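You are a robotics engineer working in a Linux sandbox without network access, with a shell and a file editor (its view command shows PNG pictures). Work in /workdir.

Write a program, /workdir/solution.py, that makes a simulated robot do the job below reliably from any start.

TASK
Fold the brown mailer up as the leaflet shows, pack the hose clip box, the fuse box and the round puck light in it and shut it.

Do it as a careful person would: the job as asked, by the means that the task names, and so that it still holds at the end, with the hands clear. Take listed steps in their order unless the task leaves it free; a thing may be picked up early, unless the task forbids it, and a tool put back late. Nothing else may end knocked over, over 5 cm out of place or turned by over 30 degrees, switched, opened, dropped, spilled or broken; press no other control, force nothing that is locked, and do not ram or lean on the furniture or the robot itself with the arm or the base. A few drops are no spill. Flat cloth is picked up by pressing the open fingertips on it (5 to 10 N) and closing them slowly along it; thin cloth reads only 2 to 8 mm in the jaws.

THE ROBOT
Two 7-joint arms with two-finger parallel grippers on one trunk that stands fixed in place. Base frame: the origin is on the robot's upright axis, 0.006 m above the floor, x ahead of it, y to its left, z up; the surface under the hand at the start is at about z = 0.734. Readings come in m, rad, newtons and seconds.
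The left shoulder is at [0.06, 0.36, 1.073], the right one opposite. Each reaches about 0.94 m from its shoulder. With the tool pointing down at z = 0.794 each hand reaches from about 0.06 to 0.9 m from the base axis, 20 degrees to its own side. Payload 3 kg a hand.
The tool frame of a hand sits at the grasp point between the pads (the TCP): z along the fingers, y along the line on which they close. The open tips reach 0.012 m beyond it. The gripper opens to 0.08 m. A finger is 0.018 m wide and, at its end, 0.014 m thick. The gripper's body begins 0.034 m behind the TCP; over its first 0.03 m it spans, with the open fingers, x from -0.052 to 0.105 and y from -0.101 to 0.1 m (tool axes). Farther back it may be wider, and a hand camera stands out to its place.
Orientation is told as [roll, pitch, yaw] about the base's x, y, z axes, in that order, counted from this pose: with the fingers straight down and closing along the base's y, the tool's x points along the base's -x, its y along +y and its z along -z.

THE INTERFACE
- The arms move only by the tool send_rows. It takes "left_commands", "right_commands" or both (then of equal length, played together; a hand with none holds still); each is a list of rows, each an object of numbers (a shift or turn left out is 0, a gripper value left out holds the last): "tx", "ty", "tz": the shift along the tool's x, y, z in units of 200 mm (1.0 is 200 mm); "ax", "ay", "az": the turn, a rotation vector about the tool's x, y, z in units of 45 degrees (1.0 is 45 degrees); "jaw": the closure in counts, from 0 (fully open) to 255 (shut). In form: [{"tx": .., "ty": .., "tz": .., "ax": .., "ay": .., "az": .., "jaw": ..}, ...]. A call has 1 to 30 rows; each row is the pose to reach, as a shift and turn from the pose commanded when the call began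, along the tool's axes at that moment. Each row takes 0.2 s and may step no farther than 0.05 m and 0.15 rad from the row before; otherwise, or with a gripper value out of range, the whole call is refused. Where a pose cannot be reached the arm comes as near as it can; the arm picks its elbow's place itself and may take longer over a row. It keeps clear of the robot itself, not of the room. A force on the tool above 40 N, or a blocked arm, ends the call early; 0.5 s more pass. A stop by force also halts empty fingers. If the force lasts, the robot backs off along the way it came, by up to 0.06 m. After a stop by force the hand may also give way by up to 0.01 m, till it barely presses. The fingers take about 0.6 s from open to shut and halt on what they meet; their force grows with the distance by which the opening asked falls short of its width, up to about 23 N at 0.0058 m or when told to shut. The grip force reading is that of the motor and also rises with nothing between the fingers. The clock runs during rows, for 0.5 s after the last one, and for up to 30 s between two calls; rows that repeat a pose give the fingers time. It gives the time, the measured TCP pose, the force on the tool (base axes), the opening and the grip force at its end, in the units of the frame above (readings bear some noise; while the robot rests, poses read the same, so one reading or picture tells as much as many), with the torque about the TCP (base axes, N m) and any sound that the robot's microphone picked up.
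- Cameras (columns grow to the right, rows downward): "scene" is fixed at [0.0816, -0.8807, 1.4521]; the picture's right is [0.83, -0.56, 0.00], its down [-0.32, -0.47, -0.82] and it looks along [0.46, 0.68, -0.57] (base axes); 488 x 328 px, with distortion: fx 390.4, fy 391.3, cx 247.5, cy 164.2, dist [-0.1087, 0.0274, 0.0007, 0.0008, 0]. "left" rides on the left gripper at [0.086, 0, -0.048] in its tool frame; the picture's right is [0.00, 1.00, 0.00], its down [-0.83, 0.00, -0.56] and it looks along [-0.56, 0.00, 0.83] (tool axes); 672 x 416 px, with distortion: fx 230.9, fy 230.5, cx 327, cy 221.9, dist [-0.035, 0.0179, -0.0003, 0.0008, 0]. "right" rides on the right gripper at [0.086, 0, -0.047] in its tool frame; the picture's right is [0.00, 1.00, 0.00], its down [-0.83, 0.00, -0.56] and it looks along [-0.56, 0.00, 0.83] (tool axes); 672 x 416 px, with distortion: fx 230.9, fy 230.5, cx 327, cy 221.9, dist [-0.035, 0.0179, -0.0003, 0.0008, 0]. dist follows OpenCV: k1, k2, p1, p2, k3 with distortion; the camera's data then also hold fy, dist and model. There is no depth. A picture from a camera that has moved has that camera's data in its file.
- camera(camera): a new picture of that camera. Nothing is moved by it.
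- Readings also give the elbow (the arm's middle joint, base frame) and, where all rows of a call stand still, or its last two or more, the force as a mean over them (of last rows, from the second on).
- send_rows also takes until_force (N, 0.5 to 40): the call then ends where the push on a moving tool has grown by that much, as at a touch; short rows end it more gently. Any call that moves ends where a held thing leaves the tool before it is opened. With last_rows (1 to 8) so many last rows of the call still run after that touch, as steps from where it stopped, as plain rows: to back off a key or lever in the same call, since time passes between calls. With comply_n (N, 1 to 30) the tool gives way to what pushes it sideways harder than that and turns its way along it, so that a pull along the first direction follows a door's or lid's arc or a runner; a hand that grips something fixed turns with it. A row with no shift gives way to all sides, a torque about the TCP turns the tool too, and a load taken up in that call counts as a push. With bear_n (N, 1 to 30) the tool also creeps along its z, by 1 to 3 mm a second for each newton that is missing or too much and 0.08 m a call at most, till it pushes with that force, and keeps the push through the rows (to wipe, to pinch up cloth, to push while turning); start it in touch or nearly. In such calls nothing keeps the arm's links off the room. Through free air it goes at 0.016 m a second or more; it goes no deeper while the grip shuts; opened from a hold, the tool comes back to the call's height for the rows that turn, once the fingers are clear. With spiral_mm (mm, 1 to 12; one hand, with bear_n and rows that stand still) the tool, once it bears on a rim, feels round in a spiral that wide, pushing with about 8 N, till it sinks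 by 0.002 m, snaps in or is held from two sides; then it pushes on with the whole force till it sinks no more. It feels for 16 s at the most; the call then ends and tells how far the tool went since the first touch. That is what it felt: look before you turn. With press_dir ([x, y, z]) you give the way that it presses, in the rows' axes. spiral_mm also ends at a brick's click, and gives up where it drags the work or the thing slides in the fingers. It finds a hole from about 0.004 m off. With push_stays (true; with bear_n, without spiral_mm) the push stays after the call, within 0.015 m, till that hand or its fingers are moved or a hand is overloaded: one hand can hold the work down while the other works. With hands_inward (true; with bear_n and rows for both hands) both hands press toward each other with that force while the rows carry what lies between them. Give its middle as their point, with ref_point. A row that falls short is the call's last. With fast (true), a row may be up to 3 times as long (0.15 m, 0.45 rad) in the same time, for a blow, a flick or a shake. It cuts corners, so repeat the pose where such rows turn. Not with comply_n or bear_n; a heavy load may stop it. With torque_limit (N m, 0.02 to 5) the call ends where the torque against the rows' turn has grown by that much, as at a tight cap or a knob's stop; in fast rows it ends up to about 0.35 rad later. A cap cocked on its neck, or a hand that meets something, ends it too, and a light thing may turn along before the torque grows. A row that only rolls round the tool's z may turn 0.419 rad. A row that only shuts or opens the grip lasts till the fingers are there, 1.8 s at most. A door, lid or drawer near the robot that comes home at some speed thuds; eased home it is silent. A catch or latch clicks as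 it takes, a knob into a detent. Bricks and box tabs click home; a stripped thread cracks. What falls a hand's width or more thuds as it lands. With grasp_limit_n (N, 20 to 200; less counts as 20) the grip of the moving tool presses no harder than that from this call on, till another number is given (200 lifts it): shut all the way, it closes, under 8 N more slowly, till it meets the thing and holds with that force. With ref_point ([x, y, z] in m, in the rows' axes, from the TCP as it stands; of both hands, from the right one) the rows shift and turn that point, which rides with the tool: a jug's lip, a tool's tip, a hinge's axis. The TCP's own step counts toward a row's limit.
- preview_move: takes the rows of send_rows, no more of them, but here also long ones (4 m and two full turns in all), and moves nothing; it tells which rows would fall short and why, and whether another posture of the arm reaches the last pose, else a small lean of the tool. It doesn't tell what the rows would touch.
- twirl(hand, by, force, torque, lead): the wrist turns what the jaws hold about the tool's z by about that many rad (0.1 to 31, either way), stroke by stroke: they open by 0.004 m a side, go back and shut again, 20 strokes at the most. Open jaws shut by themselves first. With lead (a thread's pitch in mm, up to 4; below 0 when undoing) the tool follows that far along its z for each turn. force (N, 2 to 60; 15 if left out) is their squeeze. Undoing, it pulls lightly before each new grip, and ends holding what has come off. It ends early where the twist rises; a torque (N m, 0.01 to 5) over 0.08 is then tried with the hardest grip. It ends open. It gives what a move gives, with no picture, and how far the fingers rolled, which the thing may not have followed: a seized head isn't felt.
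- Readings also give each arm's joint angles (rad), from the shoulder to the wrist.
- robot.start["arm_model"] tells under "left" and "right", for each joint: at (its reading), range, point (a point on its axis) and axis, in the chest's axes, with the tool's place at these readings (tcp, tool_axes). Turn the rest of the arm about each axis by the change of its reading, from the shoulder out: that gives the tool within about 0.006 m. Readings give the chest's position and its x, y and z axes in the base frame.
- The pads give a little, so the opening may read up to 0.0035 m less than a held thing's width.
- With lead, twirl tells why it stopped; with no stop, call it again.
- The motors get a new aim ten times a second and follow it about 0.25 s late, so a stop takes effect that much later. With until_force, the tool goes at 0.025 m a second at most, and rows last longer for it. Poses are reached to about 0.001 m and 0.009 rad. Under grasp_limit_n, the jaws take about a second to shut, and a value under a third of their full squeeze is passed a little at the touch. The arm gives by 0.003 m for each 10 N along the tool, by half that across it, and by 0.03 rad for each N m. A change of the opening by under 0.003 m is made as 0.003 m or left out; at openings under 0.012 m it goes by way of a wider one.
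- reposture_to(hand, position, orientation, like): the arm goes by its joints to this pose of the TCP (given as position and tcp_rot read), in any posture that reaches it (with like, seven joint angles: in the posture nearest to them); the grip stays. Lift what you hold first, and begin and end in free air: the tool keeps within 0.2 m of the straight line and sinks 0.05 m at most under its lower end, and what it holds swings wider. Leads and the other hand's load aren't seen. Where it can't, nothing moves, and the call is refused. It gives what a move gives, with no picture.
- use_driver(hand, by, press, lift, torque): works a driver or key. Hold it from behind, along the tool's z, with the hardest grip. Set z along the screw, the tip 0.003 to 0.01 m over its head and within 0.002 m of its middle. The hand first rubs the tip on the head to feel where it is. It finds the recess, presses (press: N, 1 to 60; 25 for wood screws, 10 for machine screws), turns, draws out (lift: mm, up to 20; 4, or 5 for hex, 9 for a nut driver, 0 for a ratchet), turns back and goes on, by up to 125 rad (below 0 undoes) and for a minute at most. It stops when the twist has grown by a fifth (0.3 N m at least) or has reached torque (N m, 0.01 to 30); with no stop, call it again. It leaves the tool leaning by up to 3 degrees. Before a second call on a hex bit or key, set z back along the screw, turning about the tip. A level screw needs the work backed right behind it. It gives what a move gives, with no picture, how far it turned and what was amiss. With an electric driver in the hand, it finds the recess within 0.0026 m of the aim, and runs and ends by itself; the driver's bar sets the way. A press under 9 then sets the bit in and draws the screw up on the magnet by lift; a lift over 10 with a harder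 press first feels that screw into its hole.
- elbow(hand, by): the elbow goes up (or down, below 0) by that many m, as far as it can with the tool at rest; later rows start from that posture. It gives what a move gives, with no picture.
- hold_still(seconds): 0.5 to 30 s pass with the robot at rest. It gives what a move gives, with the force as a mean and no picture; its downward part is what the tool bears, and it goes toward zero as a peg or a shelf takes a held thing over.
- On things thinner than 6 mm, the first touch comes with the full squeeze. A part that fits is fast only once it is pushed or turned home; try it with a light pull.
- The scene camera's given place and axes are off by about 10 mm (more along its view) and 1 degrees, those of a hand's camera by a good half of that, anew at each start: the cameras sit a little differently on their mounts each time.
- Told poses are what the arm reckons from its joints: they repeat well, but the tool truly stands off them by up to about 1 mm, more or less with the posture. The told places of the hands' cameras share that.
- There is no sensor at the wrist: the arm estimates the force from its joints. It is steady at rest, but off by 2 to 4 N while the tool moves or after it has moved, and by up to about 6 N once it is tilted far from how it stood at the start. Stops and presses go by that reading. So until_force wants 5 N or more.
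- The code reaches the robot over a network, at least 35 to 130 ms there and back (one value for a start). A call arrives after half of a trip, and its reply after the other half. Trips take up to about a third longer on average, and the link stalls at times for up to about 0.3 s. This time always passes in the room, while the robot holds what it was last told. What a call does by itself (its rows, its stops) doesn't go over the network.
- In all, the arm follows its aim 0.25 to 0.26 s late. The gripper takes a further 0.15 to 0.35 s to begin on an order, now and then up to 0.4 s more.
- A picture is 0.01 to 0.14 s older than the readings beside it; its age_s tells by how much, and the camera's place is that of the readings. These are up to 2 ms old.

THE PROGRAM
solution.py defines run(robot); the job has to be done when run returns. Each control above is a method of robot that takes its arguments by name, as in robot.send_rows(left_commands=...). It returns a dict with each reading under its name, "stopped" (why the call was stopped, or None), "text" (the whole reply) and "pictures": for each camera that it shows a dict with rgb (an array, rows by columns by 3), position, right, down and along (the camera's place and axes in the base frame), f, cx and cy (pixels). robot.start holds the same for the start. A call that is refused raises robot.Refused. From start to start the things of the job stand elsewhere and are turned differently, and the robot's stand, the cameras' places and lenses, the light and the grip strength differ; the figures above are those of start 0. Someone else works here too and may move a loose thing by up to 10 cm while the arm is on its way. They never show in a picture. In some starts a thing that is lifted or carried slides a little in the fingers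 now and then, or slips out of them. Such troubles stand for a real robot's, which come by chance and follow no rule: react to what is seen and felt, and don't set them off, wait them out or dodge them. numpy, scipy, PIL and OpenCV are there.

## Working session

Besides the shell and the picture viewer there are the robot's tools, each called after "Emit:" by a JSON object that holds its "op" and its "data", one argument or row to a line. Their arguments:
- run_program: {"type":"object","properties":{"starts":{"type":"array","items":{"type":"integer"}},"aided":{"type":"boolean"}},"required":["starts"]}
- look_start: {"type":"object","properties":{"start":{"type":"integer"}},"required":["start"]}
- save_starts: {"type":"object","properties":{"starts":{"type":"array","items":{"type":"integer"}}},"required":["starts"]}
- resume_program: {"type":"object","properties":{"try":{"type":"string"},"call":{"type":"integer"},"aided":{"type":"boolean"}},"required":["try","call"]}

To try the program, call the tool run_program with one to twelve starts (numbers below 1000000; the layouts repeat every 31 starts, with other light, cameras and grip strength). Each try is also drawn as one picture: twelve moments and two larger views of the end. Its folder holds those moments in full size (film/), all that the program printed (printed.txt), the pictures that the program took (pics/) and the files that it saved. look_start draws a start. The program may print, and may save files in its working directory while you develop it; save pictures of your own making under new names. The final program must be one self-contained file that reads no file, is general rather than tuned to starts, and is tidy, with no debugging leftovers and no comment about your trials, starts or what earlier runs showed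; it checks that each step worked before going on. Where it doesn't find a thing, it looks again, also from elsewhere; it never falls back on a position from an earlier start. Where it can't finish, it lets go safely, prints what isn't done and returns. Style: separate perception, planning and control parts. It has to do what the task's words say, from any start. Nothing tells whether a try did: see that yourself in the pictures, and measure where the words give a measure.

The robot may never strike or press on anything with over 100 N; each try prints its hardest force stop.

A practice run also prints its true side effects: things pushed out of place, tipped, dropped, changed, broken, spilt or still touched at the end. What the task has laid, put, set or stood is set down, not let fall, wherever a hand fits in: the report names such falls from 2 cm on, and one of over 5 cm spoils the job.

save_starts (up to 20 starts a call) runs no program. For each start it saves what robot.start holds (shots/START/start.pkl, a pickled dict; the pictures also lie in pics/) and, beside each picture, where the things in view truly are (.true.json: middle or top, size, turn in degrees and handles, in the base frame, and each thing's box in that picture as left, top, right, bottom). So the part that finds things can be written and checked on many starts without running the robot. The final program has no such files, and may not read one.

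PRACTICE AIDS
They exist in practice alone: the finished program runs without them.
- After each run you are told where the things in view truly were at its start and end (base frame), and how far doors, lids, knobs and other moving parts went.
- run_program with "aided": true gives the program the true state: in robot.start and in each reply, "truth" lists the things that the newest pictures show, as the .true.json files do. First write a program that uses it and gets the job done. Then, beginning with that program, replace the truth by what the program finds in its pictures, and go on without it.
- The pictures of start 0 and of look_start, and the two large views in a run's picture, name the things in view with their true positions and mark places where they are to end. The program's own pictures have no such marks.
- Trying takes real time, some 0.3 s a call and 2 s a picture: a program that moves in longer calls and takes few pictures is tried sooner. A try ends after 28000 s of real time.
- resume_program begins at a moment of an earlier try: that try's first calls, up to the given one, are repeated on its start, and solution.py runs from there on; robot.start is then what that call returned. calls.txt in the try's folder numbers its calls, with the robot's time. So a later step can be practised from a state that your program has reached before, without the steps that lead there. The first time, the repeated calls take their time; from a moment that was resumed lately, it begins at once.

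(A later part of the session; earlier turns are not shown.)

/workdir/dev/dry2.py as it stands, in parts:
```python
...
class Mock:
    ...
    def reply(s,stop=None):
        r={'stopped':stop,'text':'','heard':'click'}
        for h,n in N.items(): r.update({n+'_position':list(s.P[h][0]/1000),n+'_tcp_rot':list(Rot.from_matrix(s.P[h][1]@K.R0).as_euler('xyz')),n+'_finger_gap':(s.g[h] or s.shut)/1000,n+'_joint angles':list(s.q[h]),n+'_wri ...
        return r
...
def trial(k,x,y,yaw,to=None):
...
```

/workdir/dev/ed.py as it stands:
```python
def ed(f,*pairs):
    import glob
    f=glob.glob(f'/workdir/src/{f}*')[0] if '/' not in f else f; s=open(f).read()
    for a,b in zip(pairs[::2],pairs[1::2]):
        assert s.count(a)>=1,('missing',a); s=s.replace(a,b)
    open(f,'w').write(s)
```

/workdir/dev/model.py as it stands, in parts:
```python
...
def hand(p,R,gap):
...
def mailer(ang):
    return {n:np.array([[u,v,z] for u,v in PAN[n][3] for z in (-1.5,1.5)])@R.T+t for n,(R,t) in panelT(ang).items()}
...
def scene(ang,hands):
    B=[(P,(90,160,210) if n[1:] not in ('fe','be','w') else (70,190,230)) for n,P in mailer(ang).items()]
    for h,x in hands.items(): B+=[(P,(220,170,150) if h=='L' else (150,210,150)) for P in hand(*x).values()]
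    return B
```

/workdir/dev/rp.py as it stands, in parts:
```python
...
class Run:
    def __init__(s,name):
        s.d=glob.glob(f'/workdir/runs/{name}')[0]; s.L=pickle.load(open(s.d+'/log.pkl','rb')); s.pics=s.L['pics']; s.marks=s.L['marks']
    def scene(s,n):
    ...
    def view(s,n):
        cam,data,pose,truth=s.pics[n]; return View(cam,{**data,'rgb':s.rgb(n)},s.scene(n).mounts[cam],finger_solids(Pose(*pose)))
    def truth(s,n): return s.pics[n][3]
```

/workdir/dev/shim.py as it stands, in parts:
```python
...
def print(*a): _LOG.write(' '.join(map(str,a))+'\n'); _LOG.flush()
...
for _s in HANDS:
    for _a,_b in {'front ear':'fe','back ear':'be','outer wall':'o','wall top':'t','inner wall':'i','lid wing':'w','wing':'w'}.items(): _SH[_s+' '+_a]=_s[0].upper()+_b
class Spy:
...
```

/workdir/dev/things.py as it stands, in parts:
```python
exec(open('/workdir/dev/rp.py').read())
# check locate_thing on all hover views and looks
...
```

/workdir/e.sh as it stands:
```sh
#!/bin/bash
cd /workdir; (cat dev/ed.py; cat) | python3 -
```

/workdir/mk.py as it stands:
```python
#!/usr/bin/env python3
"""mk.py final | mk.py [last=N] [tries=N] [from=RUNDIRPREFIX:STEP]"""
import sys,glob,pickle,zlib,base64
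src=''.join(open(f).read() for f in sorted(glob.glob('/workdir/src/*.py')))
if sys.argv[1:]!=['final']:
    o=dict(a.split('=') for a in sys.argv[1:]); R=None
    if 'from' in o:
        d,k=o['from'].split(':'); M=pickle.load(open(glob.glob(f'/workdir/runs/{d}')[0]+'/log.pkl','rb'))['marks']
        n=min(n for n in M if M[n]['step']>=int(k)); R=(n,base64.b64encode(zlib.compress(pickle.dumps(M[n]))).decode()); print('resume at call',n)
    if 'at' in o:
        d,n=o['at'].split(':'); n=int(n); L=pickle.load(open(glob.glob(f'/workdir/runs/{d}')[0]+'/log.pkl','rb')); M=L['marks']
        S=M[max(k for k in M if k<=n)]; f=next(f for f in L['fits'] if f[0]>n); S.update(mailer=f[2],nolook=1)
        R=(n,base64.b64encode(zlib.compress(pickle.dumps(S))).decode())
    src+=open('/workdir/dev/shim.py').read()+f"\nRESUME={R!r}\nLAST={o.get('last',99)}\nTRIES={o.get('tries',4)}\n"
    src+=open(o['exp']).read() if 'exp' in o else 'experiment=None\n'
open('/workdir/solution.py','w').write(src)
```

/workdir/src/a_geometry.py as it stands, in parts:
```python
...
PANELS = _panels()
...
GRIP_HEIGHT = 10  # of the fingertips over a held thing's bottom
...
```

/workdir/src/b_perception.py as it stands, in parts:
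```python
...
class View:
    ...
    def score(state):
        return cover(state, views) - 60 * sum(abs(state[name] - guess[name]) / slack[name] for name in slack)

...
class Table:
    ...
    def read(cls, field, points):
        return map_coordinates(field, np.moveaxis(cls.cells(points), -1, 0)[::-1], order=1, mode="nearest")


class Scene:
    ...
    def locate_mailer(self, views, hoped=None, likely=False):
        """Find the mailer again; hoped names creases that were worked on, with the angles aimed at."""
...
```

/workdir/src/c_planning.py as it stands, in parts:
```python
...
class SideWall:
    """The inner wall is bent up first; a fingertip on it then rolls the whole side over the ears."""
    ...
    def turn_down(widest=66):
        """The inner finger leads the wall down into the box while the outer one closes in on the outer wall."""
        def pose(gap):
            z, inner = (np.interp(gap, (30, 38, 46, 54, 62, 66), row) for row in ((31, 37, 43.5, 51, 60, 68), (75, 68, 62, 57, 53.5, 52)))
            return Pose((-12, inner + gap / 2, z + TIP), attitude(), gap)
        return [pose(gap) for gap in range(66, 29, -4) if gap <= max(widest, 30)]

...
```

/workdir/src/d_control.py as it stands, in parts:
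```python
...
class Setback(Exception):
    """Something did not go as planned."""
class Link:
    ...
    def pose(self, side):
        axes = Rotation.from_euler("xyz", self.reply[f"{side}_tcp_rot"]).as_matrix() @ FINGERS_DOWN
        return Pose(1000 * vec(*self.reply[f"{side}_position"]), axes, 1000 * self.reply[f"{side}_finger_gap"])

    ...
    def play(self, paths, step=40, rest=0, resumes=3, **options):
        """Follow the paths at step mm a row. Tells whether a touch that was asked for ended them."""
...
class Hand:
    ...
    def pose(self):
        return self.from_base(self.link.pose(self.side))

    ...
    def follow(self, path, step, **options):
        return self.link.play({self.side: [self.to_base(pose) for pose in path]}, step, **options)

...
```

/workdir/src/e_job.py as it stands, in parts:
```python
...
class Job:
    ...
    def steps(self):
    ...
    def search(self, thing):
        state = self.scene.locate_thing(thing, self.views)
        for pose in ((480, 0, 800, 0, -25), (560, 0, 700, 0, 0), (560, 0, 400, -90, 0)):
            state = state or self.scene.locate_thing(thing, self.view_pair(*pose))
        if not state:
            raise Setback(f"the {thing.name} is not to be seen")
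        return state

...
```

```bash
cd /workdir && ./e.sh <<'E'
ed('d','''rest=0, resumes=3, **options):
        """Follow the paths at step mm a row. Tells whether a touch that was asked for ended them."""
''','''rest=0, doubts=0, resumes=3, **options):
        """Follow the paths at step mm a row. With until_force, tells whether a touch ended them; since the force
        is only an estimate, so many touches as doubts says are tried again first."""
''','''            if stopped and "as was asked" in stopped:
                return True
            if stopped and resumes and ("near the other arm" in stopped or "held thing" in stopped):
                row = first + int(re.search(r"row (\\d+)", stopped)[1])
                return self.play({side: poses[row - 1:] for side, poses in steps.items()}, step / 2, 0, resumes - 1, **options)
''','''            touch = "until_force" in options and "force on the tool" in stopped
            if touch and not doubts:
                return True
            if touch or resumes > 0 and ("near the other arm" in stopped or "held thing" in stopped):
                row = re.search(r"row (\\d+)", stopped)
                remainder = {side: poses[first + int(row[1] if row else 1) - 1:] for side, poses in steps.items()}
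                return self.play(remainder, 0.7 * step, 0, doubts - touch, resumes - 1, **options)
''','stopped = self.reply["stopped"]','stopped = self.reply["stopped"] or ""',
'''    def creep(self, *path, force=10):
        """Move slowly where nothing should be in the way."""
        if self.follow(path, 5, until_force=force):''','''    def probe(self, *path, force=8):
        """Move slowly; tells whether something was in the way."""
        return self.follow(path, 5, doubts=1, until_force=force)

    def creep(self, *path, force=10):
        """Move slowly where nothing should be in the way."""
        if self.probe(*path, force=force):''')
ed('e','''        if worker.follow(SideWall.turn_down(), 5, until_force=18):
            worker.creep(*SideWall.turn_down(worker.pose.gap + 4), force=24)
''','''        worker.creep(*SideWall.turn_down(), force=20)
''','TIP + GRIP_HEIGHT)), force=7)','TIP + GRIP_HEIGHT)), force=8)','hand.follow([pose], 4, until_force=7)','hand.probe(pose)',
'''        hand.follow([slot], 5, until_force=8)
''','''        if hand.probe(slot) and hand.pose.place[2] > slot.place[2] + 40:
            raise Setback("the way into the mailer is barred")
''','10, until_force=9):','10, doubts=1, until_force=9):','self.scene.mailer["y"], 0, 200)','self.scene.mailer["y"], -120, 200)')
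ed('c','turn_down(widest=66)','turn_down()',' if gap <= max(widest, 30)]',']')
ed('b','''                value = score(trial)
''','''                value = -np.inf if name in PANELS and trial[name] < min(guess[name], 0) - 5 else score(trial)
''')
E
cat dev/refit.py 2>/dev/null | head -30; ls dev
```

```text
ang.py
base0.py
base1.py
det.py
dry.py
dry2.py
ed.py
gaps.py
geo.py
job.py
latch.py
layouts.py
model.py
mont.py
ortho.py
rp.py
shim.py
skills.py
things.py
```

```bash
cd /workdir && cat > dev/refit.py <<'E'
exec(open('/workdir/dev/rp.py').read())
# refit.py GLOB [crease substring] [tol]: redo logged looks, print errors
key=sys.argv[2] if len(sys.argv)>2 else ''; tol=float(sys.argv[3]) if len(sys.argv)>3 else 6; N=0
for d in sorted(glob.glob('/workdir/runs/'+sys.argv[1])):
    r=Run(d.split('/')[-1])
    for n,k,before,hoped,latched,a in r.L['fits']:
        if not hoped or not any(key in c for c in hoped): continue
        ns=[p for p in sorted(r.pics) if p<=n][-k:]; sc=r.scene(n); sc.mailer=dict(before); sc.latched=latched
        ok=sc.locate_mailer([r.view(p) for p in ns[::-1]],hoped,True); N+=1
        T={t[13:].replace('lid wing','wing').replace(' flap',''):v['now'] for p in ns for t,v in r.truth(p).items() if 'now' in v}
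        bad=[f'{c}={sc.mailer[c]:.0f}({T[c]:.0f})' for c in hoped if c in T and abs(sc.mailer[c]-T[c])>tol]
        if bad or not ok: print(d[14:],n,ok,*bad)
print(N,'looks')
E
time python3 dev/refit.py '06[359]_*' 'front wall' 3
```

```text
069_start6 114 True front wall=-68(87)
069_start6 140 True front wall=-69(88)
26 looks
real	0m8.029s
user	0m7.710s
sys	0m0.445s
```

```bash
cd /workdir && ./mk.py final && wc solution.py && awk 'length>130' solution.py | wc -l
```

```text
 1623  9452 80054 solution.py
1
```

Emit:
{"op": "run_program", "data": {
  "starts": [316]
}}

```text
start 316: the program ran to its end; ended at 1235 s after 576 calls; force stops 1, the hardest at 40 N; side effects: none; picture: runs/070_start316/film.png
truly, at the start (base frame, m): brown mailer middle [0.423, 0.0, 0.733], turned -62.0 degrees; hose clip box middle [0.567, -0.311, 0.741], turned -10.0 degrees; brown mailer inside top [0.426, 0.002, 0.734], turned -62.0 degrees; fuse box middle [0.58, 0.318, 0.74], turned -108.0 degrees; round puck light middle [0.424, 0.33, 0.74], turned -140.0 degrees; brown mailer left lid wing middle [0.54, 0.195, 0.733], turned to 0.0 degrees (shut 90.0, open 0.0); brown mailer left back ear middle [0.448, 0.159, 0.733], turned to 0.0 degrees (shut 90.0, open 0.0); brown mailer left inner wall middle [0.324, 0.187, 0.733], turned to 0.0 degrees (shut 90.0, open 0.0); brown mailer right wall top middle [0.505, -0.155, 0.733], turned to 0.0 degrees (shut 90.0, open 0.0); brown mailer right inner wall middle [0.522, -0.187, 0.733], turned to 0.0 degrees (shut 90.0, open 0.0); brown mailer right outer wall middle [0.487, -0.122, 0.733], turned to 0.0 degrees (shut 90.0, open 0.0); brown mailer left wall top middle [0.341, 0.154, 0.733], turned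 to 0.0 degrees (shut 90.0, open 0.0); brown mailer right front ear middle [0.398, -0.159, 0.733], turned to -0.0 degrees (shut 90.0, open 0.0); brown mailer left outer wall middle [0.358, 0.121, 0.733], turned to 0.0 degrees (shut 90.0, open 0.0); brown mailer right back ear middle [0.568, -0.069, 0.733], turned to 0.0 degrees (shut 90.0, open 0.0); brown mailer lid middle [0.595, 0.091, 0.733], turned to -0.0 degrees (shut 90.0, open 0.0)
truly, at the end (base frame, m): brown mailer middle [0.51, -0.01, 0.733], turned 0.0 degrees; hose clip box middle [0.565, -0.01, 0.744], turned 90.0 degrees; brown mailer inside top [0.51, -0.006, 0.734], turned 0.0 degrees; fuse box middle [0.514, -0.009, 0.743], turned 90.0 degrees; round puck light middle [0.459, -0.004, 0.743], turned -32.0 degrees; brown mailer tuck flap middle [0.51, 0.05, 0.956], turned to 12.1 degrees (shut 90.0, open 0.0); brown mailer left lid wing middle [0.42, 0.03, 0.865], turned to 93.9 degrees (shut 90.0, open 0.0); brown mailer lid middle [0.51, 0.055, 0.863], turned to -0.7 degrees (shut 90.0, open 0.0); brown mailer right lid wing middle [0.601, 0.029, 0.865], turned to 92.7 degrees (shut 90.0, open 0.0); brown mailer left wall top middle [0.41, -0.01, 0.801], turned to 87.7 degrees (shut 90.0, open 0.0); brown mailer front wall middle [0.51, -0.075, 0.767], turned to 89.9 degrees (shut 90.0, open 0.0); brown mailer right wall top middle [0.61, -0.011, 0.801], turned to 87.8 degrees (shut 90.0, open 0.0); brown mailer left inner wall middle [0.414, -0.01, 0.768], turned to 91.7 degrees (shut 90.0, open 0.0); brown mailer left outer wall middle [0.407, -0.01, 0.767], turned to 89.6 degrees (shut 90.0, open 0.0); brown mailer right inner wall middle [0.607, -0.011, 0.768], turned to 91.6 degrees (shut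 90.0, open 0.0); brown mailer back wall middle [0.51, 0.054, 0.767], turned to 89.7 degrees (shut 90.0, open 0.0)
truly, parts that move: brown mailer left lid wing turns from 90 (shut) to 0 (open) degrees: 0 at the start, 0 to 161.2 on the way, 93.9 at the end; brown mailer left back ear turns from 90 (shut) to 0 (open) degrees: 0 at the start, -13.9 to 145.3 on the way, 89.6 at the end; brown mailer left inner wall turns from 90 (shut) to 0 (open) degrees: 0 at the start, 0 to 129.4 on the way, 91.7 at the end; brown mailer right wall top turns from 90 (shut) to 0 (open) degrees: 0 at the start, -0.2 to 91.7 on the way, 87.8 at the end; brown mailer right inner wall turns from 90 (shut) to 0 (open) degrees: 0 at the start, 0 to 140.7 on the way, 91.6 at the end; brown mailer right outer wall turns from 90 (shut) to 0 (open) degrees: 0 at the start, 0 to 90.5 on the way, 89.6 at the end; brown mailer left wall top turns from 90 (shut) to 0 (open) degrees: 0 at the start, 0 to 89.8 on the way, 87.7 at the end; brown mailer right front ear turns from 90 (shut) to 0 (open) degrees: -0 at the start, -23.6 to 153.3 on the way, 89.6 at the end
While making room: stopped in row 1 (left hand): the force on the tool passed its limit at 40 N (the readings are from after the stop); the commanded pose is now the measured one
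While withdrawing: a hand fell short of its aim
While withdrawing: a hand fell short of its aim
While withdrawing: a hand fell short of its aim
Stopped: a hand fell short of its aim. Not done: fold the tuck, shut the lid.
While withdrawing: a hand fell short of its aim
While withdrawing: a hand fell short of its aim
While withdrawing: a hand fell short of its aim
```

```bash
cd /workdir && cat runs/070_start316/printed.txt; ./mk.py tries=3
```

```text
While making room: stopped in row 1 (left hand): the force on the tool passed its limit at 40 N (the readings are from after the stop); the commanded pose is now the measured one
While withdrawing: a hand fell short of its aim
While withdrawing: a hand fell short of its aim
While withdrawing: a hand fell short of its aim
Stopped: a hand fell short of its aim. Not done: fold the tuck, shut the lid.
While withdrawing: a hand fell short of its aim
While withdrawing: a hand fell short of its aim
While withdrawing: a hand fell short of its aim
```

Emit:
{"op": "run_program", "data": {
  "starts": [312,315,317,319,321,322,325,326],
  "aided": true
}}

```text
start 312: the program ran to its end; ended at 1089 s after 519 calls; force stops 0; side effects: none; picture: runs/071_start312/film.png
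truly, at the start (base frame, m): brown mailer middle [0.537, -0.094, 0.742], turned -64.0 degrees; hose clip box middle [0.406, -0.386, 0.75], turned -79.0 degrees; brown mailer inside top [0.541, -0.093, 0.743], turned -64.0 degrees; fuse box middle [0.543, 0.328, 0.749], turned -136.0 degrees; round puck light middle [0.515, 0.193, 0.749], turned -157.0 degrees; brown mailer right wall top middle [0.614, -0.252, 0.742], turned to 0.0 degrees (shut 90.0, open 0.0); brown mailer right inner wall middle [0.63, -0.285, 0.742], turned to 0.0 degrees (shut 90.0, open 0.0); brown mailer right outer wall middle [0.598, -0.218, 0.742], turned to 0.0 degrees (shut 90.0, open 0.0); brown mailer right front ear middle [0.507, -0.253, 0.742], turned to -0.0 degrees (shut 90.0, open 0.0); brown mailer right back ear middle [0.681, -0.168, 0.742], turned to 0.0 degrees (shut 90.0, open 0.0); brown mailer left lid wing middle [0.661, 0.097, 0.742], turned to 0.0 degrees (shut 90.0, open 0.0); brown mailer front wall middle [0.45, -0.137, 0.742], turned to 0.0 degrees (shut 90.0, open 0.0); brown mailer left back ear middle [0.568, 0.064, 0.742], turned to 0.0 degrees (shut 90.0, open 0.0); mailer leaflet middle [0.691, -0.561, 0.873], turned -103.0 degrees; brown mailer back wall middle [0.626, -0.051, 0.742], turned to -0.0 degrees (shut 90.0, open 0.0); brown mailer left inner wall middle [0.445, 0.096, 0.742], turned to 0.0 degrees (shut 90.0, open 0.0)
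truly, at the end (base frame, m): brown mailer middle [0.509, -0.011, 0.742], turned 0.0 degrees; hose clip box middle [0.562, -0.01, 0.753], turned -90.0 degrees; brown mailer inside top [0.509, -0.007, 0.743], turned 0.0 degrees; fuse box middle [0.514, -0.01, 0.752], turned -90.0 degrees; round puck light middle [0.459, -0.004, 0.752], turned -48.0 degrees; brown mailer tuck flap middle [0.508, 0.042, 0.964], turned to 9.9 degrees (shut 90.0, open 0.0); brown mailer left lid wing middle [0.417, 0.025, 0.872], turned to 92.2 degrees (shut 90.0, open 0.0); brown mailer lid middle [0.508, 0.051, 0.872], turned to 2.6 degrees (shut 90.0, open 0.0); brown mailer right lid wing middle [0.599, 0.026, 0.872], turned to 93.1 degrees (shut 90.0, open 0.0); brown mailer left wall top middle [0.408, -0.012, 0.81], turned to 87.5 degrees (shut 90.0, open 0.0); brown mailer front wall middle [0.509, -0.075, 0.776], turned to 90.1 degrees (shut 90.0, open 0.0); brown mailer right wall top middle [0.609, -0.011, 0.81], turned to 88.0 degrees (shut 90.0, open 0.0); brown mailer left inner wall middle [0.412, -0.012, 0.777], turned to 91.9 degrees (shut 90.0, open 0.0); brown mailer left outer wall middle [0.405, -0.012, 0.776], turned to 89.6 degrees (shut 90.0, open 0.0); brown mailer right inner wall middle [0.605, -0.011, 0.777], turned to 91.3 degrees (shut 90.0, open 0.0); brown mailer back wall middle [0.508, 0.053, 0.776], turned to 89.6 degrees (shut 90.0, open 0.0)
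truly, parts that move: brown mailer right wall top turns from 90 (shut) to 0 (open) degrees: 0 at the start, -0.2 to 91.3 on the way, 88 at the end; brown mailer right inner wall turns from 90 (shut) to 0 (open) degrees: 0 at the start, 0 to 139.1 on the way, 91.3 at the end; brown mailer right outer wall turns from 90 (shut) to 0 (open) degrees: 0 at the start, 0 to 90.5 on the way, 89.6 at the end; brown mailer right front ear turns from 90 (shut) to 0 (open) degrees: -0 at the start, -21.6 to 153.3 on the way, 89.6 at the end; brown mailer right back ear turns from 90 (shut) to 0 (open) degrees: 0 at the start, -21.3 to 147.4 on the way, 89.6 at the end; brown mailer left lid wing turns from 90 (shut) to 0 (open) degrees: 0 at the start, 0 to 159.7 on the way, 92.2 at the end; brown mailer front wall turns from 90 (shut) to 0 (open) degrees: 0 at the start, 0 to 144.3 on the way, 90.1 at the end; brown mailer left back ear turns from 90 (shut) to 0 (open) degrees: 0 at the start, -21.3 to 144.6 on the way, 89.6 at the end

start 315: the program ran to its end; ended at 1195 s after 556 calls; force stops 0; side effects: none; picture: runs/071_start315/film.png
truly, at the start (base frame, m): brown mailer middle [0.427, -0.082, 0.737], turned -112.0 degrees; hose clip box middle [0.595, -0.395, 0.745], turned 156.0 degrees; brown mailer inside top [0.43, -0.083, 0.738], turned -112.0 degrees; fuse box middle [0.564, 0.34, 0.744], turned -127.0 degrees; round puck light middle [0.643, 0.172, 0.744], turned 94.0 degrees; brown mailer right back ear middle [0.468, -0.238, 0.737], turned to 0.0 degrees (shut 90.0, open 0.0); brown mailer right lid wing middle [0.563, -0.264, 0.737], turned to 0.0 degrees (shut 90.0, open 0.0); brown mailer back wall middle [0.518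, -0.119, 0.737], turned to -0.0 degrees (shut 90.0, open 0.0); brown mailer right outer wall middle [0.375, -0.209, 0.737], turned to 0.0 degrees (shut 90.0, open 0.0); brown mailer left inner wall middle [0.506, 0.114, 0.737], turned to 0.0 degrees (shut 90.0, open 0.0); brown mailer lid middle [0.607, -0.155, 0.737], turned to -0.0 degrees (shut 90.0, open 0.0); brown mailer right wall top middle [0.361, -0.244, 0.737], turned to 0.0 degrees (shut 90.0, open 0.0); brown mailer right inner wall middle [0.347, -0.278, 0.737], turned to 0.0 degrees (shut 90.0, open 0.0); brown mailer left wall top middle [0.492, 0.08, 0.737], turned to 0.0 degrees (shut 90.0, open 0.0); brown mailer tuck flap middle [0.693, -0.19, 0.737], turned to -0.0 degrees (shut 90.0, open 0.0); brown mailer left outer wall middle [0.478, 0.045, 0.737], turned to 0.0 degrees (shut 90.0, open 0.0)
truly, at the end (base frame, m): brown mailer middle [0.51, -0.001, 0.737], turned -2.0 degrees; brown mailer left wall top middle [0.41, 0.002, 0.805], turned to 87.9 degrees (shut 90.0, open 0.0); brown mailer lid middle [0.51, -0.001, 0.802], turned to 91.4 degrees (shut 90.0, open 0.0); brown mailer back wall middle [0.512, 0.062, 0.771], turned to 90.7 degrees (shut 90.0, open 0.0); brown mailer front wall middle [0.508, -0.066, 0.771], turned to 89.3 degrees (shut 90.0, open 0.0); brown mailer tuck flap middle [0.508, -0.063, 0.77], turned to 88.2 degrees (shut 90.0, open 0.0); brown mailer left lid wing middle [0.419, 0.002, 0.777], turned to 92.3 degrees (shut 90.0, open 0.0); brown mailer left inner wall middle [0.414, 0.002, 0.772], turned to 91.4 degrees (shut 90.0, open 0.0); brown mailer left outer wall middle [0.407, 0.002, 0.771], turned to 89.6 degrees (shut 90.0, open 0.0); brown mailer right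 wall top middle [0.61, -0.004, 0.805], turned to 87.5 degrees (shut 90.0, open 0.0); brown mailer right inner wall middle [0.606, -0.004, 0.772], turned to 91.9 degrees (shut 90.0, open 0.0); brown mailer right outer wall middle [0.614, -0.004, 0.771], turned to 89.6 degrees (shut 90.0, open 0.0)
truly, parts that move: brown mailer right back ear turns from 90 (shut) to 0 (open) degrees: 0 at the start, -18.8 to 146.1 on the way, 89.6 at the end; brown mailer right lid wing turns from 90 (shut) to 0 (open) degrees: 0 at the start, -1.4 to 161.4 on the way, 93.4 at the end; brown mailer back wall turns from 90 (shut) to 0 (open) degrees: -0 at the start, -0 to 144.5 on the way, 90.7 at the end; brown mailer right outer wall turns from 90 (shut) to 0 (open) degrees: 0 at the start, 0 to 90.4 on the way, 89.6 at the end; brown mailer left inner wall turns from 90 (shut) to 0 (open) degrees: 0 at the start, 0 to 135.2 on the way, 91.4 at the end; brown mailer lid turns from 90 (shut) to 0 (open) degrees: -0 at the start, -1 to 91.4 on the way, 91.4 at the end; brown mailer right wall top turns from 90 (shut) to 0 (open) degrees: 0 at the start, -0.1 to 91.6 on the way, 87.5 at the end; brown mailer right inner wall turns from 90 (shut) to 0 (open) degrees: 0 at the start, 0 to 140.8 on the way, 91.9 at the end

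start 317: the program ran to its end; ended at 1273 s after 580 calls; force stops 1, the hardest at 40 N; side effects: none; picture: runs/071_start317/film.png
truly, at the start (base frame, m): brown mailer middle [0.452, 0.048, 0.747], turned -122.0 degrees; hose clip box middle [0.487, -0.32, 0.755], turned -65.0 degrees; brown mailer inside top [0.455, 0.046, 0.749], turned -122.0 degrees; fuse box middle [0.698, 0.371, 0.755], turned -101.0 degrees; round puck light middle [0.716, 0.123, 0.755], turned 77.0 degrees; brown mailer left inner wall middle [0.563, 0.228, 0.747], turned to 0.0 degrees (shut 90.0, open 0.0); brown mailer tuck flap middle [0.695, -0.104, 0.747], turned to -0.0 degrees (shut 90.0, open 0.0); brown mailer right lid wing middle [0.555, -0.155, 0.747], turned to 0.0 degrees (shut 90.0, open 0.0); brown mailer left wall top middle [0.544, 0.197, 0.747], turned to 0.0 degrees (shut 90.0, open 0.0); brown mailer left front ear middle [0.438, 0.209, 0.747], turned to -0.0 degrees (shut 90.0, open 0.0); brown mailer lid middle [0.617, -0.055, 0.747], turned to -0.0 degrees (shut 90.0, open 0.0); brown mailer left outer wall middle [0.524, 0.165, 0.747], turned to 0.0 degrees (shut 90.0, open 0.0); brown mailer right back ear middle [0.466, -0.112, 0.747], turned to 0.0 degrees (shut 90.0, open 0.0); brown mailer back wall middle [0.535, -0.004, 0.747], turned to -0.0 degrees (shut 90.0, open 0.0); mailer leaflet middle [0.807, -0.417, 0.879], turned -108.0 degrees; brown mailer left lid wing middle [0.679, 0.045, 0.747], turned to 0.0 degrees (shut 90.0, open 0.0)
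truly, at the end (base frame, m): brown mailer middle [0.51, -0.009, 0.747], turned 0.0 degrees; brown mailer left wall top middle [0.41, -0.009, 0.816], turned to 87.6 degrees (shut 90.0, open 0.0); brown mailer lid middle [0.51, -0.009, 0.813], turned to 91.3 degrees (shut 90.0, open 0.0); brown mailer front wall middle [0.51, -0.074, 0.781], turned to 89.3 degrees (shut 90.0, open 0.0); brown mailer back wall middle [0.51, 0.054, 0.782], turned to 90.8 degrees (shut 90.0, open 0.0); brown mailer tuck flap middle [0.51, -0.071, 0.78], turned to 88.3 degrees (shut 90.0, open 0.0); brown mailer left lid wing middle [0.419, -0.008, 0.788], turned to 93.7 degrees (shut 90.0, open 0.0); brown mailer right wall top middle [0.61, -0.01, 0.815], turned to 89.2 degrees (shut 90.0, open 0.0); brown mailer left outer wall middle [0.406, -0.009, 0.782], turned to 89.6 degrees (shut 90.0, open 0.0); brown mailer right inner wall middle [0.606, -0.01, 0.782], turned to 90.2 degrees (shut 90.0, open 0.0); brown mailer right outer wall middle [0.613, -0.01, 0.782], turned to 89.6 degrees (shut 90.0, open 0.0)
truly, parts that move: brown mailer left inner wall turns from 90 (shut) to 0 (open) degrees: 0 at the start, 0 to 129.4 on the way, 91.8 at the end; brown mailer tuck flap turns from 90 (shut) to 0 (open) degrees: -0 at the start, -0 to 109.5 on the way, 88.3 at the end; brown mailer right lid wing turns from 90 (shut) to 0 (open) degrees: 0 at the start, 0 to 160.4 on the way, 93.1 at the end; brown mailer left wall top turns from 90 (shut) to 0 (open) degrees: 0 at the start, -0.2 to 90.9 on the way, 87.6 at the end; brown mailer left front ear turns from 90 (shut) to 0 (open) degrees: -0 at the start, -20.5 to 152.2 on the way, 89.6 at the end; brown mailer lid turns from 90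 (shut) to 0 (open) degrees: -0 at the start, -4.5 to 91.3 on the way, 91.3 at the end; brown mailer left outer wall turns from 90 (shut) to 0 (open) degrees: 0 at the start, 0 to 90.4 on the way, 89.6 at the end; brown mailer right back ear turns from 90 (shut) to 0 (open) degrees: 0 at the start, -18.6 to 147.6 on the way, 89.6 at the end

start 319: the program ran to its end; ended at 1134 s after 535 calls; force stops 0; side effects: none; picture: runs/071_start319/film.png
truly, at the start (base frame, m): brown mailer middle [0.54, -0.02, 0.733], turned -62.0 degrees; hose clip box middle [0.657, -0.416, 0.741], turned -163.0 degrees; brown mailer inside top [0.544, -0.019, 0.735], turned -62.0 degrees; fuse box middle [0.675, 0.321, 0.741], turned -122.0 degrees; round puck light middle [0.377, 0.32, 0.741], turned 41.0 degrees; brown mailer right front ear middle [0.517, -0.18, 0.733], turned to -0.0 degrees (shut 90.0, open 0.0); brown mailer right outer wall middle [0.606, -0.141, 0.733], turned to 0.0 degrees (shut 90.0, open 0.0); brown mailer right wall top middle [0.624, -0.174, 0.733], turned to 0.0 degrees (shut 90.0, open 0.0); brown mailer left lid wing middle [0.656, 0.176, 0.733], turned to 0.0 degrees (shut 90.0, open 0.0); brown mailer front wall middle [0.455, -0.067, 0.733], turned to 0.0 degrees (shut 90.0, open 0.0); brown mailer left back ear middle [0.564, 0.139, 0.733], turned to 0.0 degrees (shut 90.0, open 0.0); brown mailer right inner wall middle [0.641, -0.207, 0.733], turned to 0.0 degrees (shut 90.0, open 0.0); brown mailer right back ear middle [0.687, -0.088, 0.733], turned to 0.0 degrees (shut 90.0, open 0.0); brown mailer left inner wall middle [0.44, 0.166, 0.733], turned to 0.0 degrees (shut 90.0, open 0.0); brown mailer left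 wall top middle [0.457, 0.133, 0.733], turned to 0.0 degrees (shut 90.0, open 0.0); brown mailer left outer wall middle [0.475, 0.1, 0.733], turned to 0.0 degrees (shut 90.0, open 0.0)
truly, at the end (base frame, m): brown mailer middle [0.512, 0.003, 0.733], turned 0.0 degrees; brown mailer left wall top middle [0.412, 0.003, 0.802], turned to 88.0 degrees (shut 90.0, open 0.0); brown mailer lid middle [0.512, 0.004, 0.799], turned to 91.4 degrees (shut 90.0, open 0.0); brown mailer back wall middle [0.512, 0.067, 0.768], turned to 90.8 degrees (shut 90.0, open 0.0); brown mailer front wall middle [0.513, -0.061, 0.767], turned to 89.3 degrees (shut 90.0, open 0.0); brown mailer tuck flap middle [0.513, -0.058, 0.766], turned to 88.2 degrees (shut 90.0, open 0.0); brown mailer left lid wing middle [0.422, 0.004, 0.774], turned to 94.4 degrees (shut 90.0, open 0.0); brown mailer right wall top middle [0.612, 0.004, 0.802], turned to 87.7 degrees (shut 90.0, open 0.0); brown mailer left outer wall middle [0.409, 0.003, 0.768], turned to 89.6 degrees (shut 90.0, open 0.0); brown mailer right inner wall middle [0.609, 0.004, 0.768], turned to 91.7 degrees (shut 90.0, open 0.0); brown mailer right outer wall middle [0.616, 0.004, 0.768], turned to 89.6 degrees (shut 90.0, open 0.0)
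truly, parts that move: brown mailer right front ear turns from 90 (shut) to 0 (open) degrees: -0 at the start, -21.1 to 152.2 on the way, 89.6 at the end; brown mailer right outer wall turns from 90 (shut) to 0 (open) degrees: 0 at the start, 0 to 90.4 on the way, 89.6 at the end; brown mailer right wall top turns from 90 (shut) to 0 (open) degrees: 0 at the start, -0.1 to 91.9 on the way, 87.7 at the end; brown mailer left lid wing turns from 90 (shut) to 0 (open) degrees: 0 at the start, 0 to 162.1 on the way, 94.4 at the end; brown mailer front wall turns from 90 (shut) to 0 (open) degrees: 0 at the start, 0 to 144.1 on the way, 89.3 at the end; brown mailer left back ear turns from 90 (shut) to 0 (open) degrees: 0 at the start, -18.7 to 146.3 on the way, 89.6 at the end; brown mailer right inner wall turns from 90 (shut) to 0 (open) degrees: 0 at the start, 0 to 138.3 on the way, 91.7 at the end; brown mailer right back ear turns from 90 (shut) to 0 (open) degrees: 0 at the start, -18.7 to 146.6 on the way, 89.6 at the end

start 321: the program ran to its end; ended at 1216 s after 556 calls; force stops 0; side effects: none; picture: runs/071_start321/film.png
truly, at the start (base frame, m): brown mailer middle [0.629, 0.1, 0.742], turned 170.0 degrees; hose clip box middle [0.576, -0.287, 0.75], turned -76.0 degrees; brown mailer inside top [0.628, 0.096, 0.744], turned 170.0 degrees; fuse box middle [0.718, 0.347, 0.75], turned 13.0 degrees; round puck light middle [0.472, 0.363, 0.75], turned 117.0 degrees; brown mailer right lid wing middle [0.48, -0.073, 0.742], turned to 0.0 degrees (shut 90.0, open 0.0); brown mailer lid middle [0.596, -0.092, 0.742], turned to -0.0 degrees (shut 90.0, open 0.0); brown mailer tuck flap middle [0.581, -0.183, 0.742],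 turned to -0.0 degrees (shut 90.0, open 0.0); brown mailer right front ear middle [0.518, 0.217, 0.742], turned to -0.0 degrees (shut 90.0, open 0.0); brown mailer right back ear middle [0.486, 0.026, 0.742], turned to 0.0 degrees (shut 90.0, open 0.0); brown mailer back wall middle [0.612, 0.003, 0.742], turned to -0.0 degrees (shut 90.0, open 0.0); brown mailer front wall middle [0.645, 0.196, 0.742], turned to 0.0 degrees (shut 90.0, open 0.0); brown mailer left lid wing middle [0.712, -0.112, 0.742], turned to 0.0 degrees (shut 90.0, open 0.0); brown mailer right outer wall middle [0.493, 0.123, 0.742], turned to 0.0 degrees (shut 90.0, open 0.0); brown mailer left back ear middle [0.739, -0.017, 0.742], turned to 0.0 degrees (shut 90.0, open 0.0); brown mailer right wall top middle [0.456, 0.129, 0.742], turned to 0.0 degrees (shut 90.0, open 0.0)
truly, at the end (base frame, m): brown mailer middle [0.511, -0.003, 0.742], turned 1.0 degrees; brown mailer left wall top middle [0.411, -0.004, 0.81], turned to 87.4 degrees (shut 90.0, open 0.0); brown mailer lid middle [0.511, -0.003, 0.808], turned to 91.2 degrees (shut 90.0, open 0.0); brown mailer back wall middle [0.511, 0.06, 0.776], turned to 90.9 degrees (shut 90.0, open 0.0); brown mailer front wall middle [0.512, -0.068, 0.776], turned to 89.3 degrees (shut 90.0, open 0.0); brown mailer tuck flap middle [0.512, -0.065, 0.775], turned to 88.4 degrees (shut 90.0, open 0.0); brown mailer left lid wing middle [0.421, -0.003, 0.783], turned to 93.0 degrees (shut 90.0, open 0.0); brown mailer left inner wall middle [0.415, -0.004, 0.777], turned to 92.0 degrees (shut 90.0, open 0.0); brown mailer right wall top middle [0.611, -0.002, 0.81], turned to 87.6 degrees (shut 90.0, open 0.0); brown mailer left outer wall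 middle [0.408, -0.004, 0.776], turned to 89.6 degrees (shut 90.0, open 0.0); brown mailer right inner wall middle [0.608, -0.002, 0.777], turned to 91.8 degrees (shut 90.0, open 0.0); brown mailer right outer wall middle [0.615, -0.002, 0.776], turned to 89.6 degrees (shut 90.0, open 0.0)
truly, parts that move: brown mailer right lid wing turns from 90 (shut) to 0 (open) degrees: 0 at the start, 0 to 158.3 on the way, 91.9 at the end; brown mailer lid turns from 90 (shut) to 0 (open) degrees: -0 at the start, -3.9 to 91.2 on the way, 91.2 at the end; brown mailer tuck flap turns from 90 (shut) to 0 (open) degrees: -0 at the start, -0 to 108 on the way, 88.4 at the end; brown mailer right front ear turns from 90 (shut) to 0 (open) degrees: -0 at the start, -17.2 to 153.7 on the way, 89.6 at the end; brown mailer right back ear turns from 90 (shut) to 0 (open) degrees: 0 at the start, -18.3 to 146.3 on the way, 89.6 at the end; brown mailer back wall turns from 90 (shut) to 0 (open) degrees: -0 at the start, -0 to 144.3 on the way, 90.9 at the end; brown mailer front wall turns from 90 (shut) to 0 (open) degrees: 0 at the start, 0 to 142.7 on the way, 89.3 at the end; brown mailer left lid wing turns from 90 (shut) to 0 (open) degrees: 0 at the start, 0 to 160.4 on the way, 93 at the end

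start 322: the program ran to its end; ended at 539 s after 244 calls; force stops 0; side effects: none; picture: runs/071_start322/film.png
truly, at the start (base frame, m): brown mailer middle [0.486, 0.153, 0.751], turned -82.0 degrees; hose clip box middle [0.647, -0.114, 0.759], turned -90.0 degrees; brown mailer inside top [0.49, 0.154, 0.753], turned -82.0 degrees; fuse box middle [0.716, 0.484, 0.759], turned -151.0 degrees; round puck light middle [0.606, 0.4, 0.759], turned -15.0 degrees; brown mailer left inner wall middle [0.457, 0.363, 0.751], turned to 0.0 degrees (shut 90.0, open 0.0); brown mailer left wall top middle [0.462, 0.326, 0.751], turned to 0.0 degrees (shut 90.0, open 0.0); brown mailer left outer wall middle [0.467, 0.289, 0.751], turned to 0.0 degrees (shut 90.0, open 0.0); brown mailer right back ear middle [0.599, 0.039, 0.751], turned to 0.0 degrees (shut 90.0, open 0.0); brown mailer left front ear middle [0.372, 0.267, 0.751], turned to -0.0 degrees (shut 90.0, open 0.0); brown mailer right lid wing middle [0.695, 0.064, 0.751], turned to 0.0 degrees (shut 90.0, open 0.0); brown mailer right inner wall middle [0.515, -0.056, 0.751], turned to 0.0 degrees (shut 90.0, open 0.0); brown mailer right wall top middle [0.51, -0.02, 0.751], turned to 0.0 degrees (shut 90.0, open 0.0); brown mailer right outer wall middle [0.505, 0.017, 0.751], turned to 0.0 degrees (shut 90.0, open 0.0); brown mailer left back ear middle [0.564, 0.294, 0.751], turned to 0.0 degrees (shut 90.0, open 0.0); brown mailer back wall middle [0.583, 0.167, 0.751], turned to -0.0 degrees (shut 90.0, open 0.0)
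truly, at the end (base frame, m): brown mailer middle [0.485, 0.061, 0.796], turned -97.0 degrees; hose clip box middle [0.68, -0.23, 0.759], turned -90.0 degrees; brown mailer inside top [0.488, 0.06, 0.795], turned -97.0 degrees; fuse box middle [0.716, 0.484, 0.759], turned -151.0 degrees; round puck light middle [0.602, 0.47, 0.759], turned -15.0 degrees; brown mailer left front ear middle [0.47, 0.192, 0.868], turned to -6.7 degrees (shut 90.0, open 0.0); brown mailer left inner wall middle [0.51, 0.271, 0.796], turned to -0.1 degrees (shut 90.0, open 0.0); brown mailer left wall top middle [0.505, 0.234, 0.796], turned to -0.0 degrees (shut 90.0, open 0.0); brown mailer left outer wall middle [0.501, 0.197, 0.796], turned to 0.5 degrees (shut 90.0, open 0.0); brown mailer front wall middle [0.458, 0.064, 0.867], turned to 83.1 degrees (shut 90.0, open 0.0); brown mailer right front ear middle [0.44, -0.063, 0.869], turned to -6.7 degrees (shut 90.0, open 0.0); brown mailer right inner wall middle [0.46, -0.149, 0.798], turned to 0.1 degrees (shut 90.0, open 0.0); brown mailer left back ear middle [0.565, 0.16, 0.789], turned to 74.1 degrees (shut 90.0, open 0.0); brown mailer right wall top middle [0.465, -0.113, 0.797], turned to -0.1 degrees (shut 90.0, open 0.0); brown mailer left lid wing middle [0.666, 0.158, 0.798], turned to -0.0 degrees (shut 90.0, open 0.0); brown mailer right outer wall middle [0.469, -0.076, 0.797], turned to 0.4 degrees (shut 90.0, open 0.0)
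truly, parts that move: brown mailer left inner wall turns from 90 (shut) to 0 (open) degrees: 0 at the start, -0.1 to 0 on the way, -0.1 at the end; brown mailer left wall top turns from 90 (shut) to 0 (open) degrees: 0 at the start, 0 to 0.1 on the way, -0 at the end; brown mailer left outer wall turns from 90 (shut) to 0 (open) degrees: 0 at the start, -0.1 to 0.5 on the way, 0.5 at the end; brown mailer right back ear turns from 90 (shut) to 0 (open) degrees: 0 at the start, -20.4 to 0.1 on the way, -3.3 at the end; brown mailer left front ear turns from 90 (shut) to 0 (open) degrees: -0 at the start, -19.1 to -0 on the way, -6.7 at the end; brown mailer right lid wing turns from 90 (shut) to 0 (open) degrees: 0 at the start, 0 to 0.6 on the way, 0.6 at the end; brown mailer right inner wall turns from 90 (shut) to 0 (open) degrees: 0 at the start, 0 to 0.2 on the way, 0.1 at the end; brown mailer right wall top turns from 90 (shut) to 0 (open) degrees: 0 at the start, -0.1 to 0 on the way, -0.1 at the end

start 325: the program ran to its end; ended at 1062 s after 504 calls; force stops 1, the hardest at 55 N; side effects: none; picture: runs/071_start325/film.png
truly, at the start (base frame, m): brown mailer middle [0.388, -0.156, 0.743], turned -66.0 degrees; hose clip box middle [0.442, -0.468, 0.751], turned 132.0 degrees; brown mailer inside top [0.392, -0.154, 0.745], turned -66.0 degrees; fuse box middle [0.478, 0.23, 0.751], turned 0.0 degrees; round puck light middle [0.58, 0.322, 0.751], turned -178.0 degrees; brown mailer right back ear middle [0.529, -0.234, 0.743], turned to 0.0 degrees (shut 90.0, open 0.0); brown mailer right wall top middle [0.459, -0.315, 0.743], turned to 0.0 degrees (shut 90.0, open 0.0); brown mailer right inner wall middle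 [0.474, -0.349, 0.743], turned to 0.0 degrees (shut 90.0, open 0.0); brown mailer right outer wall middle [0.444, -0.281, 0.743], turned to 0.0 degrees (shut 90.0, open 0.0); brown mailer left lid wing middle [0.519, 0.031, 0.743], turned to 0.0 degrees (shut 90.0, open 0.0); brown mailer right lid wing middle [0.614, -0.184, 0.743], turned to 0.0 degrees (shut 90.0, open 0.0); brown mailer left back ear middle [0.425, 0.001, 0.743], turned to 0.0 degrees (shut 90.0, open 0.0); brown mailer back wall middle [0.478, -0.116, 0.743], turned to -0.0 degrees (shut 90.0, open 0.0); brown mailer right front ear middle [0.352, -0.312, 0.743], turned to -0.0 degrees (shut 90.0, open 0.0); mailer leaflet middle [0.684, -0.563, 0.875], turned -109.0 degrees; brown mailer left inner wall middle [0.303, 0.038, 0.743], turned to 0.0 degrees (shut 90.0, open 0.0)
truly, at the end (base frame, m): brown mailer middle [0.511, -0.011, 0.743], turned 0.0 degrees; hose clip box middle [0.562, -0.011, 0.754], turned -89.0 degrees; brown mailer inside top [0.511, -0.007, 0.745], turned 0.0 degrees; fuse box middle [0.513, -0.01, 0.754], turned 90.0 degrees; round puck light middle [0.46, -0.005, 0.754], turned -65.0 degrees; brown mailer tuck flap middle [0.511, 0.042, 0.966], turned to 10.4 degrees (shut 90.0, open 0.0); brown mailer lid middle [0.511, 0.051, 0.874], turned to 2.8 degrees (shut 90.0, open 0.0); brown mailer left lid wing middle [0.42, 0.026, 0.874], turned to 93.2 degrees (shut 90.0, open 0.0); brown mailer right lid wing middle [0.602, 0.025, 0.874], turned to 92.0 degrees (shut 90.0, open 0.0); brown mailer left wall top middle [0.411, -0.011, 0.812], turned to 87.8 degrees (shut 90.0, open 0.0); brown mailer right wall top middle [0.611, -0.011, 0.812], turned to 88.0 degrees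 (shut 90.0, open 0.0); brown mailer back wall middle [0.511, 0.053, 0.778], turned to 89.6 degrees (shut 90.0, open 0.0); brown mailer left inner wall middle [0.414, -0.011, 0.778], turned to 91.6 degrees (shut 90.0, open 0.0); brown mailer front wall middle [0.511, -0.075, 0.777], turned to 90.1 degrees (shut 90.0, open 0.0); brown mailer left outer wall middle [0.407, -0.011, 0.778], turned to 89.6 degrees (shut 90.0, open 0.0); brown mailer right inner wall middle [0.607, -0.011, 0.778], turned to 91.4 degrees (shut 90.0, open 0.0)
truly, parts that move: brown mailer right back ear turns from 90 (shut) to 0 (open) degrees: 0 at the start, -18.3 to 145.5 on the way, 89.6 at the end; brown mailer right wall top turns from 90 (shut) to 0 (open) degrees: 0 at the start, -0.1 to 91.4 on the way, 88 at the end; brown mailer right inner wall turns from 90 (shut) to 0 (open) degrees: 0 at the start, 0 to 137.8 on the way, 91.4 at the end; brown mailer right outer wall turns from 90 (shut) to 0 (open) degrees: 0 at the start, -1.2 to 90.4 on the way, 89.6 at the end; brown mailer left lid wing turns from 90 (shut) to 0 (open) degrees: 0 at the start, -0.4 to 160.4 on the way, 93.2 at the end; brown mailer right lid wing turns from 90 (shut) to 0 (open) degrees: 0 at the start, 0 to 159.2 on the way, 92 at the end; brown mailer left back ear turns from 90 (shut) to 0 (open) degrees: 0 at the start, -18.3 to 143.5 on the way, 89.6 at the end; brown mailer back wall turns from 90 (shut) to 0 (open) degrees: -0 at the start, -0 to 144.3 on the way, 89.6 at the end

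start 326: the program ran to its end; ended at 879 s after 424 calls; force stops 0; side effects: none; picture: runs/071_start326/film.png
truly, at the start (base frame, m): brown mailer middle [0.544, 0.014, 0.733], turned -103.0 degrees; hose clip box middle [0.766, -0.342, 0.741], turned -163.0 degrees; brown mailer inside top [0.548, 0.013, 0.734], turned -103.0 degrees; fuse box middle [0.39, 0.403, 0.74], turned -86.0 degrees; round puck light middle [0.541, 0.333, 0.74], turned 80.0 degrees; brown mailer left inner wall middle [0.592, 0.22, 0.733], turned to 0.0 degrees (shut 90.0, open 0.0); brown mailer left wall top middle [0.583, 0.185, 0.733], turned to 0.0 degrees (shut 90.0, open 0.0); brown mailer left front ear middle [0.479, 0.161, 0.733], turned to -0.0 degrees (shut 90.0, open 0.0); brown mailer left outer wall middle [0.575, 0.148, 0.733], turned to 0.0 degrees (shut 90.0, open 0.0); brown mailer right inner wall middle [0.497, -0.192, 0.733], turned to 0.0 degrees (shut 90.0, open 0.0); brown mailer right wall top middle [0.506, -0.156, 0.733], turned to 0.0 degrees (shut 90.0, open 0.0); brown mailer right outer wall middle [0.514, -0.12, 0.733], turned to 0.0 degrees (shut 90.0, open 0.0); brown mailer left back ear middle [0.667, 0.118, 0.733], turned to 0.0 degrees (shut 90.0, open 0.0); brown mailer right front ear middle [0.421, -0.09, 0.733], turned to -0.0 degrees (shut 90.0, open 0.0); brown mailer right back ear middle [0.61, -0.133, 0.733], turned to 0.0 degrees (shut 90.0, open 0.0); brown mailer front wall middle [0.449, 0.036, 0.733], turned to 0.0 degrees (shut 90.0, open 0.0)
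truly, at the end (base frame, m): brown mailer middle [0.553, 0.003, 0.733], turned -92.0 degrees; hose clip box middle [0.552, -0.048, 0.744], turned 176.0 degrees; brown mailer inside top [0.557, 0.003, 0.734], turned -92.0 degrees; fuse box middle [0.39, 0.403, 0.74], turned -86.0 degrees; round puck light middle [0.559, 0.052, 0.743], turned 98.0 degrees; brown mailer tuck flap middle [0.593, 0.001, 0.953], turned to 18.7 degrees (shut 90.0, open 0.0); brown mailer right lid wing middle [0.607, -0.117, 0.864], turned to -0.2 degrees (shut 90.0, open 0.0); brown mailer left lid wing middle [0.617, 0.118, 0.864], turned to 0.0 degrees (shut 90.0, open 0.0); brown mailer lid middle [0.612, 0.0, 0.863], turned to 6.3 degrees (shut 90.0, open 0.0); brown mailer right wall top middle [0.549, -0.097, 0.801], turned to 88.3 degrees (shut 90.0, open 0.0); brown mailer left wall top middle [0.558, 0.103, 0.801], turned to 88.1 degrees (shut 90.0, open 0.0); brown mailer right outer wall middle [0.549, -0.101, 0.767], turned to 89.6 degrees (shut 90.0, open 0.0); brown mailer right inner wall middle [0.549, -0.093, 0.768], turned to 91.1 degrees (shut 90.0, open 0.0); brown mailer left outer wall middle [0.558, 0.106, 0.767], turned to 89.6 degrees (shut 90.0, open 0.0); brown mailer left inner wall middle [0.557, 0.099, 0.768], turned to 91.2 degrees (shut 90.0, open 0.0); brown mailer front wall middle [0.489, 0.006, 0.767], turned to 90.0 degrees (shut 90.0, open 0.0)
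truly, parts that move: brown mailer left inner wall turns from 90 (shut) to 0 (open) degrees: 0 at the start, 0 to 132.1 on the way, 91.2 at the end; brown mailer left wall top turns from 90 (shut) to 0 (open) degrees: 0 at the start, 0 to 91.2 on the way, 88.1 at the end; brown mailer left front ear turns from 90 (shut) to 0 (open) degrees: -0 at the start, -20.3 to 151.2 on the way, 89.6 at the end; brown mailer left outer wall turns from 90 (shut) to 0 (open) degrees: 0 at the start, 0 to 90.5 on the way, 89.6 at the end; brown mailer right inner wall turns from 90 (shut) to 0 (open) degrees: 0 at the start, 0 to 138 on the way, 91.1 at the end; brown mailer right wall top turns from 90 (shut) to 0 (open) degrees: 0 at the start, -0.1 to 91.5 on the way, 88.3 at the end; brown mailer right outer wall turns from 90 (shut) to 0 (open) degrees: 0 at the start, -0.1 to 90.4 on the way, 89.6 at the end; brown mailer left back ear turns from 90 (shut) to 0 (open) degrees: 0 at the start, -22.5 to 144.2 on the way, 89.6 at the end
```

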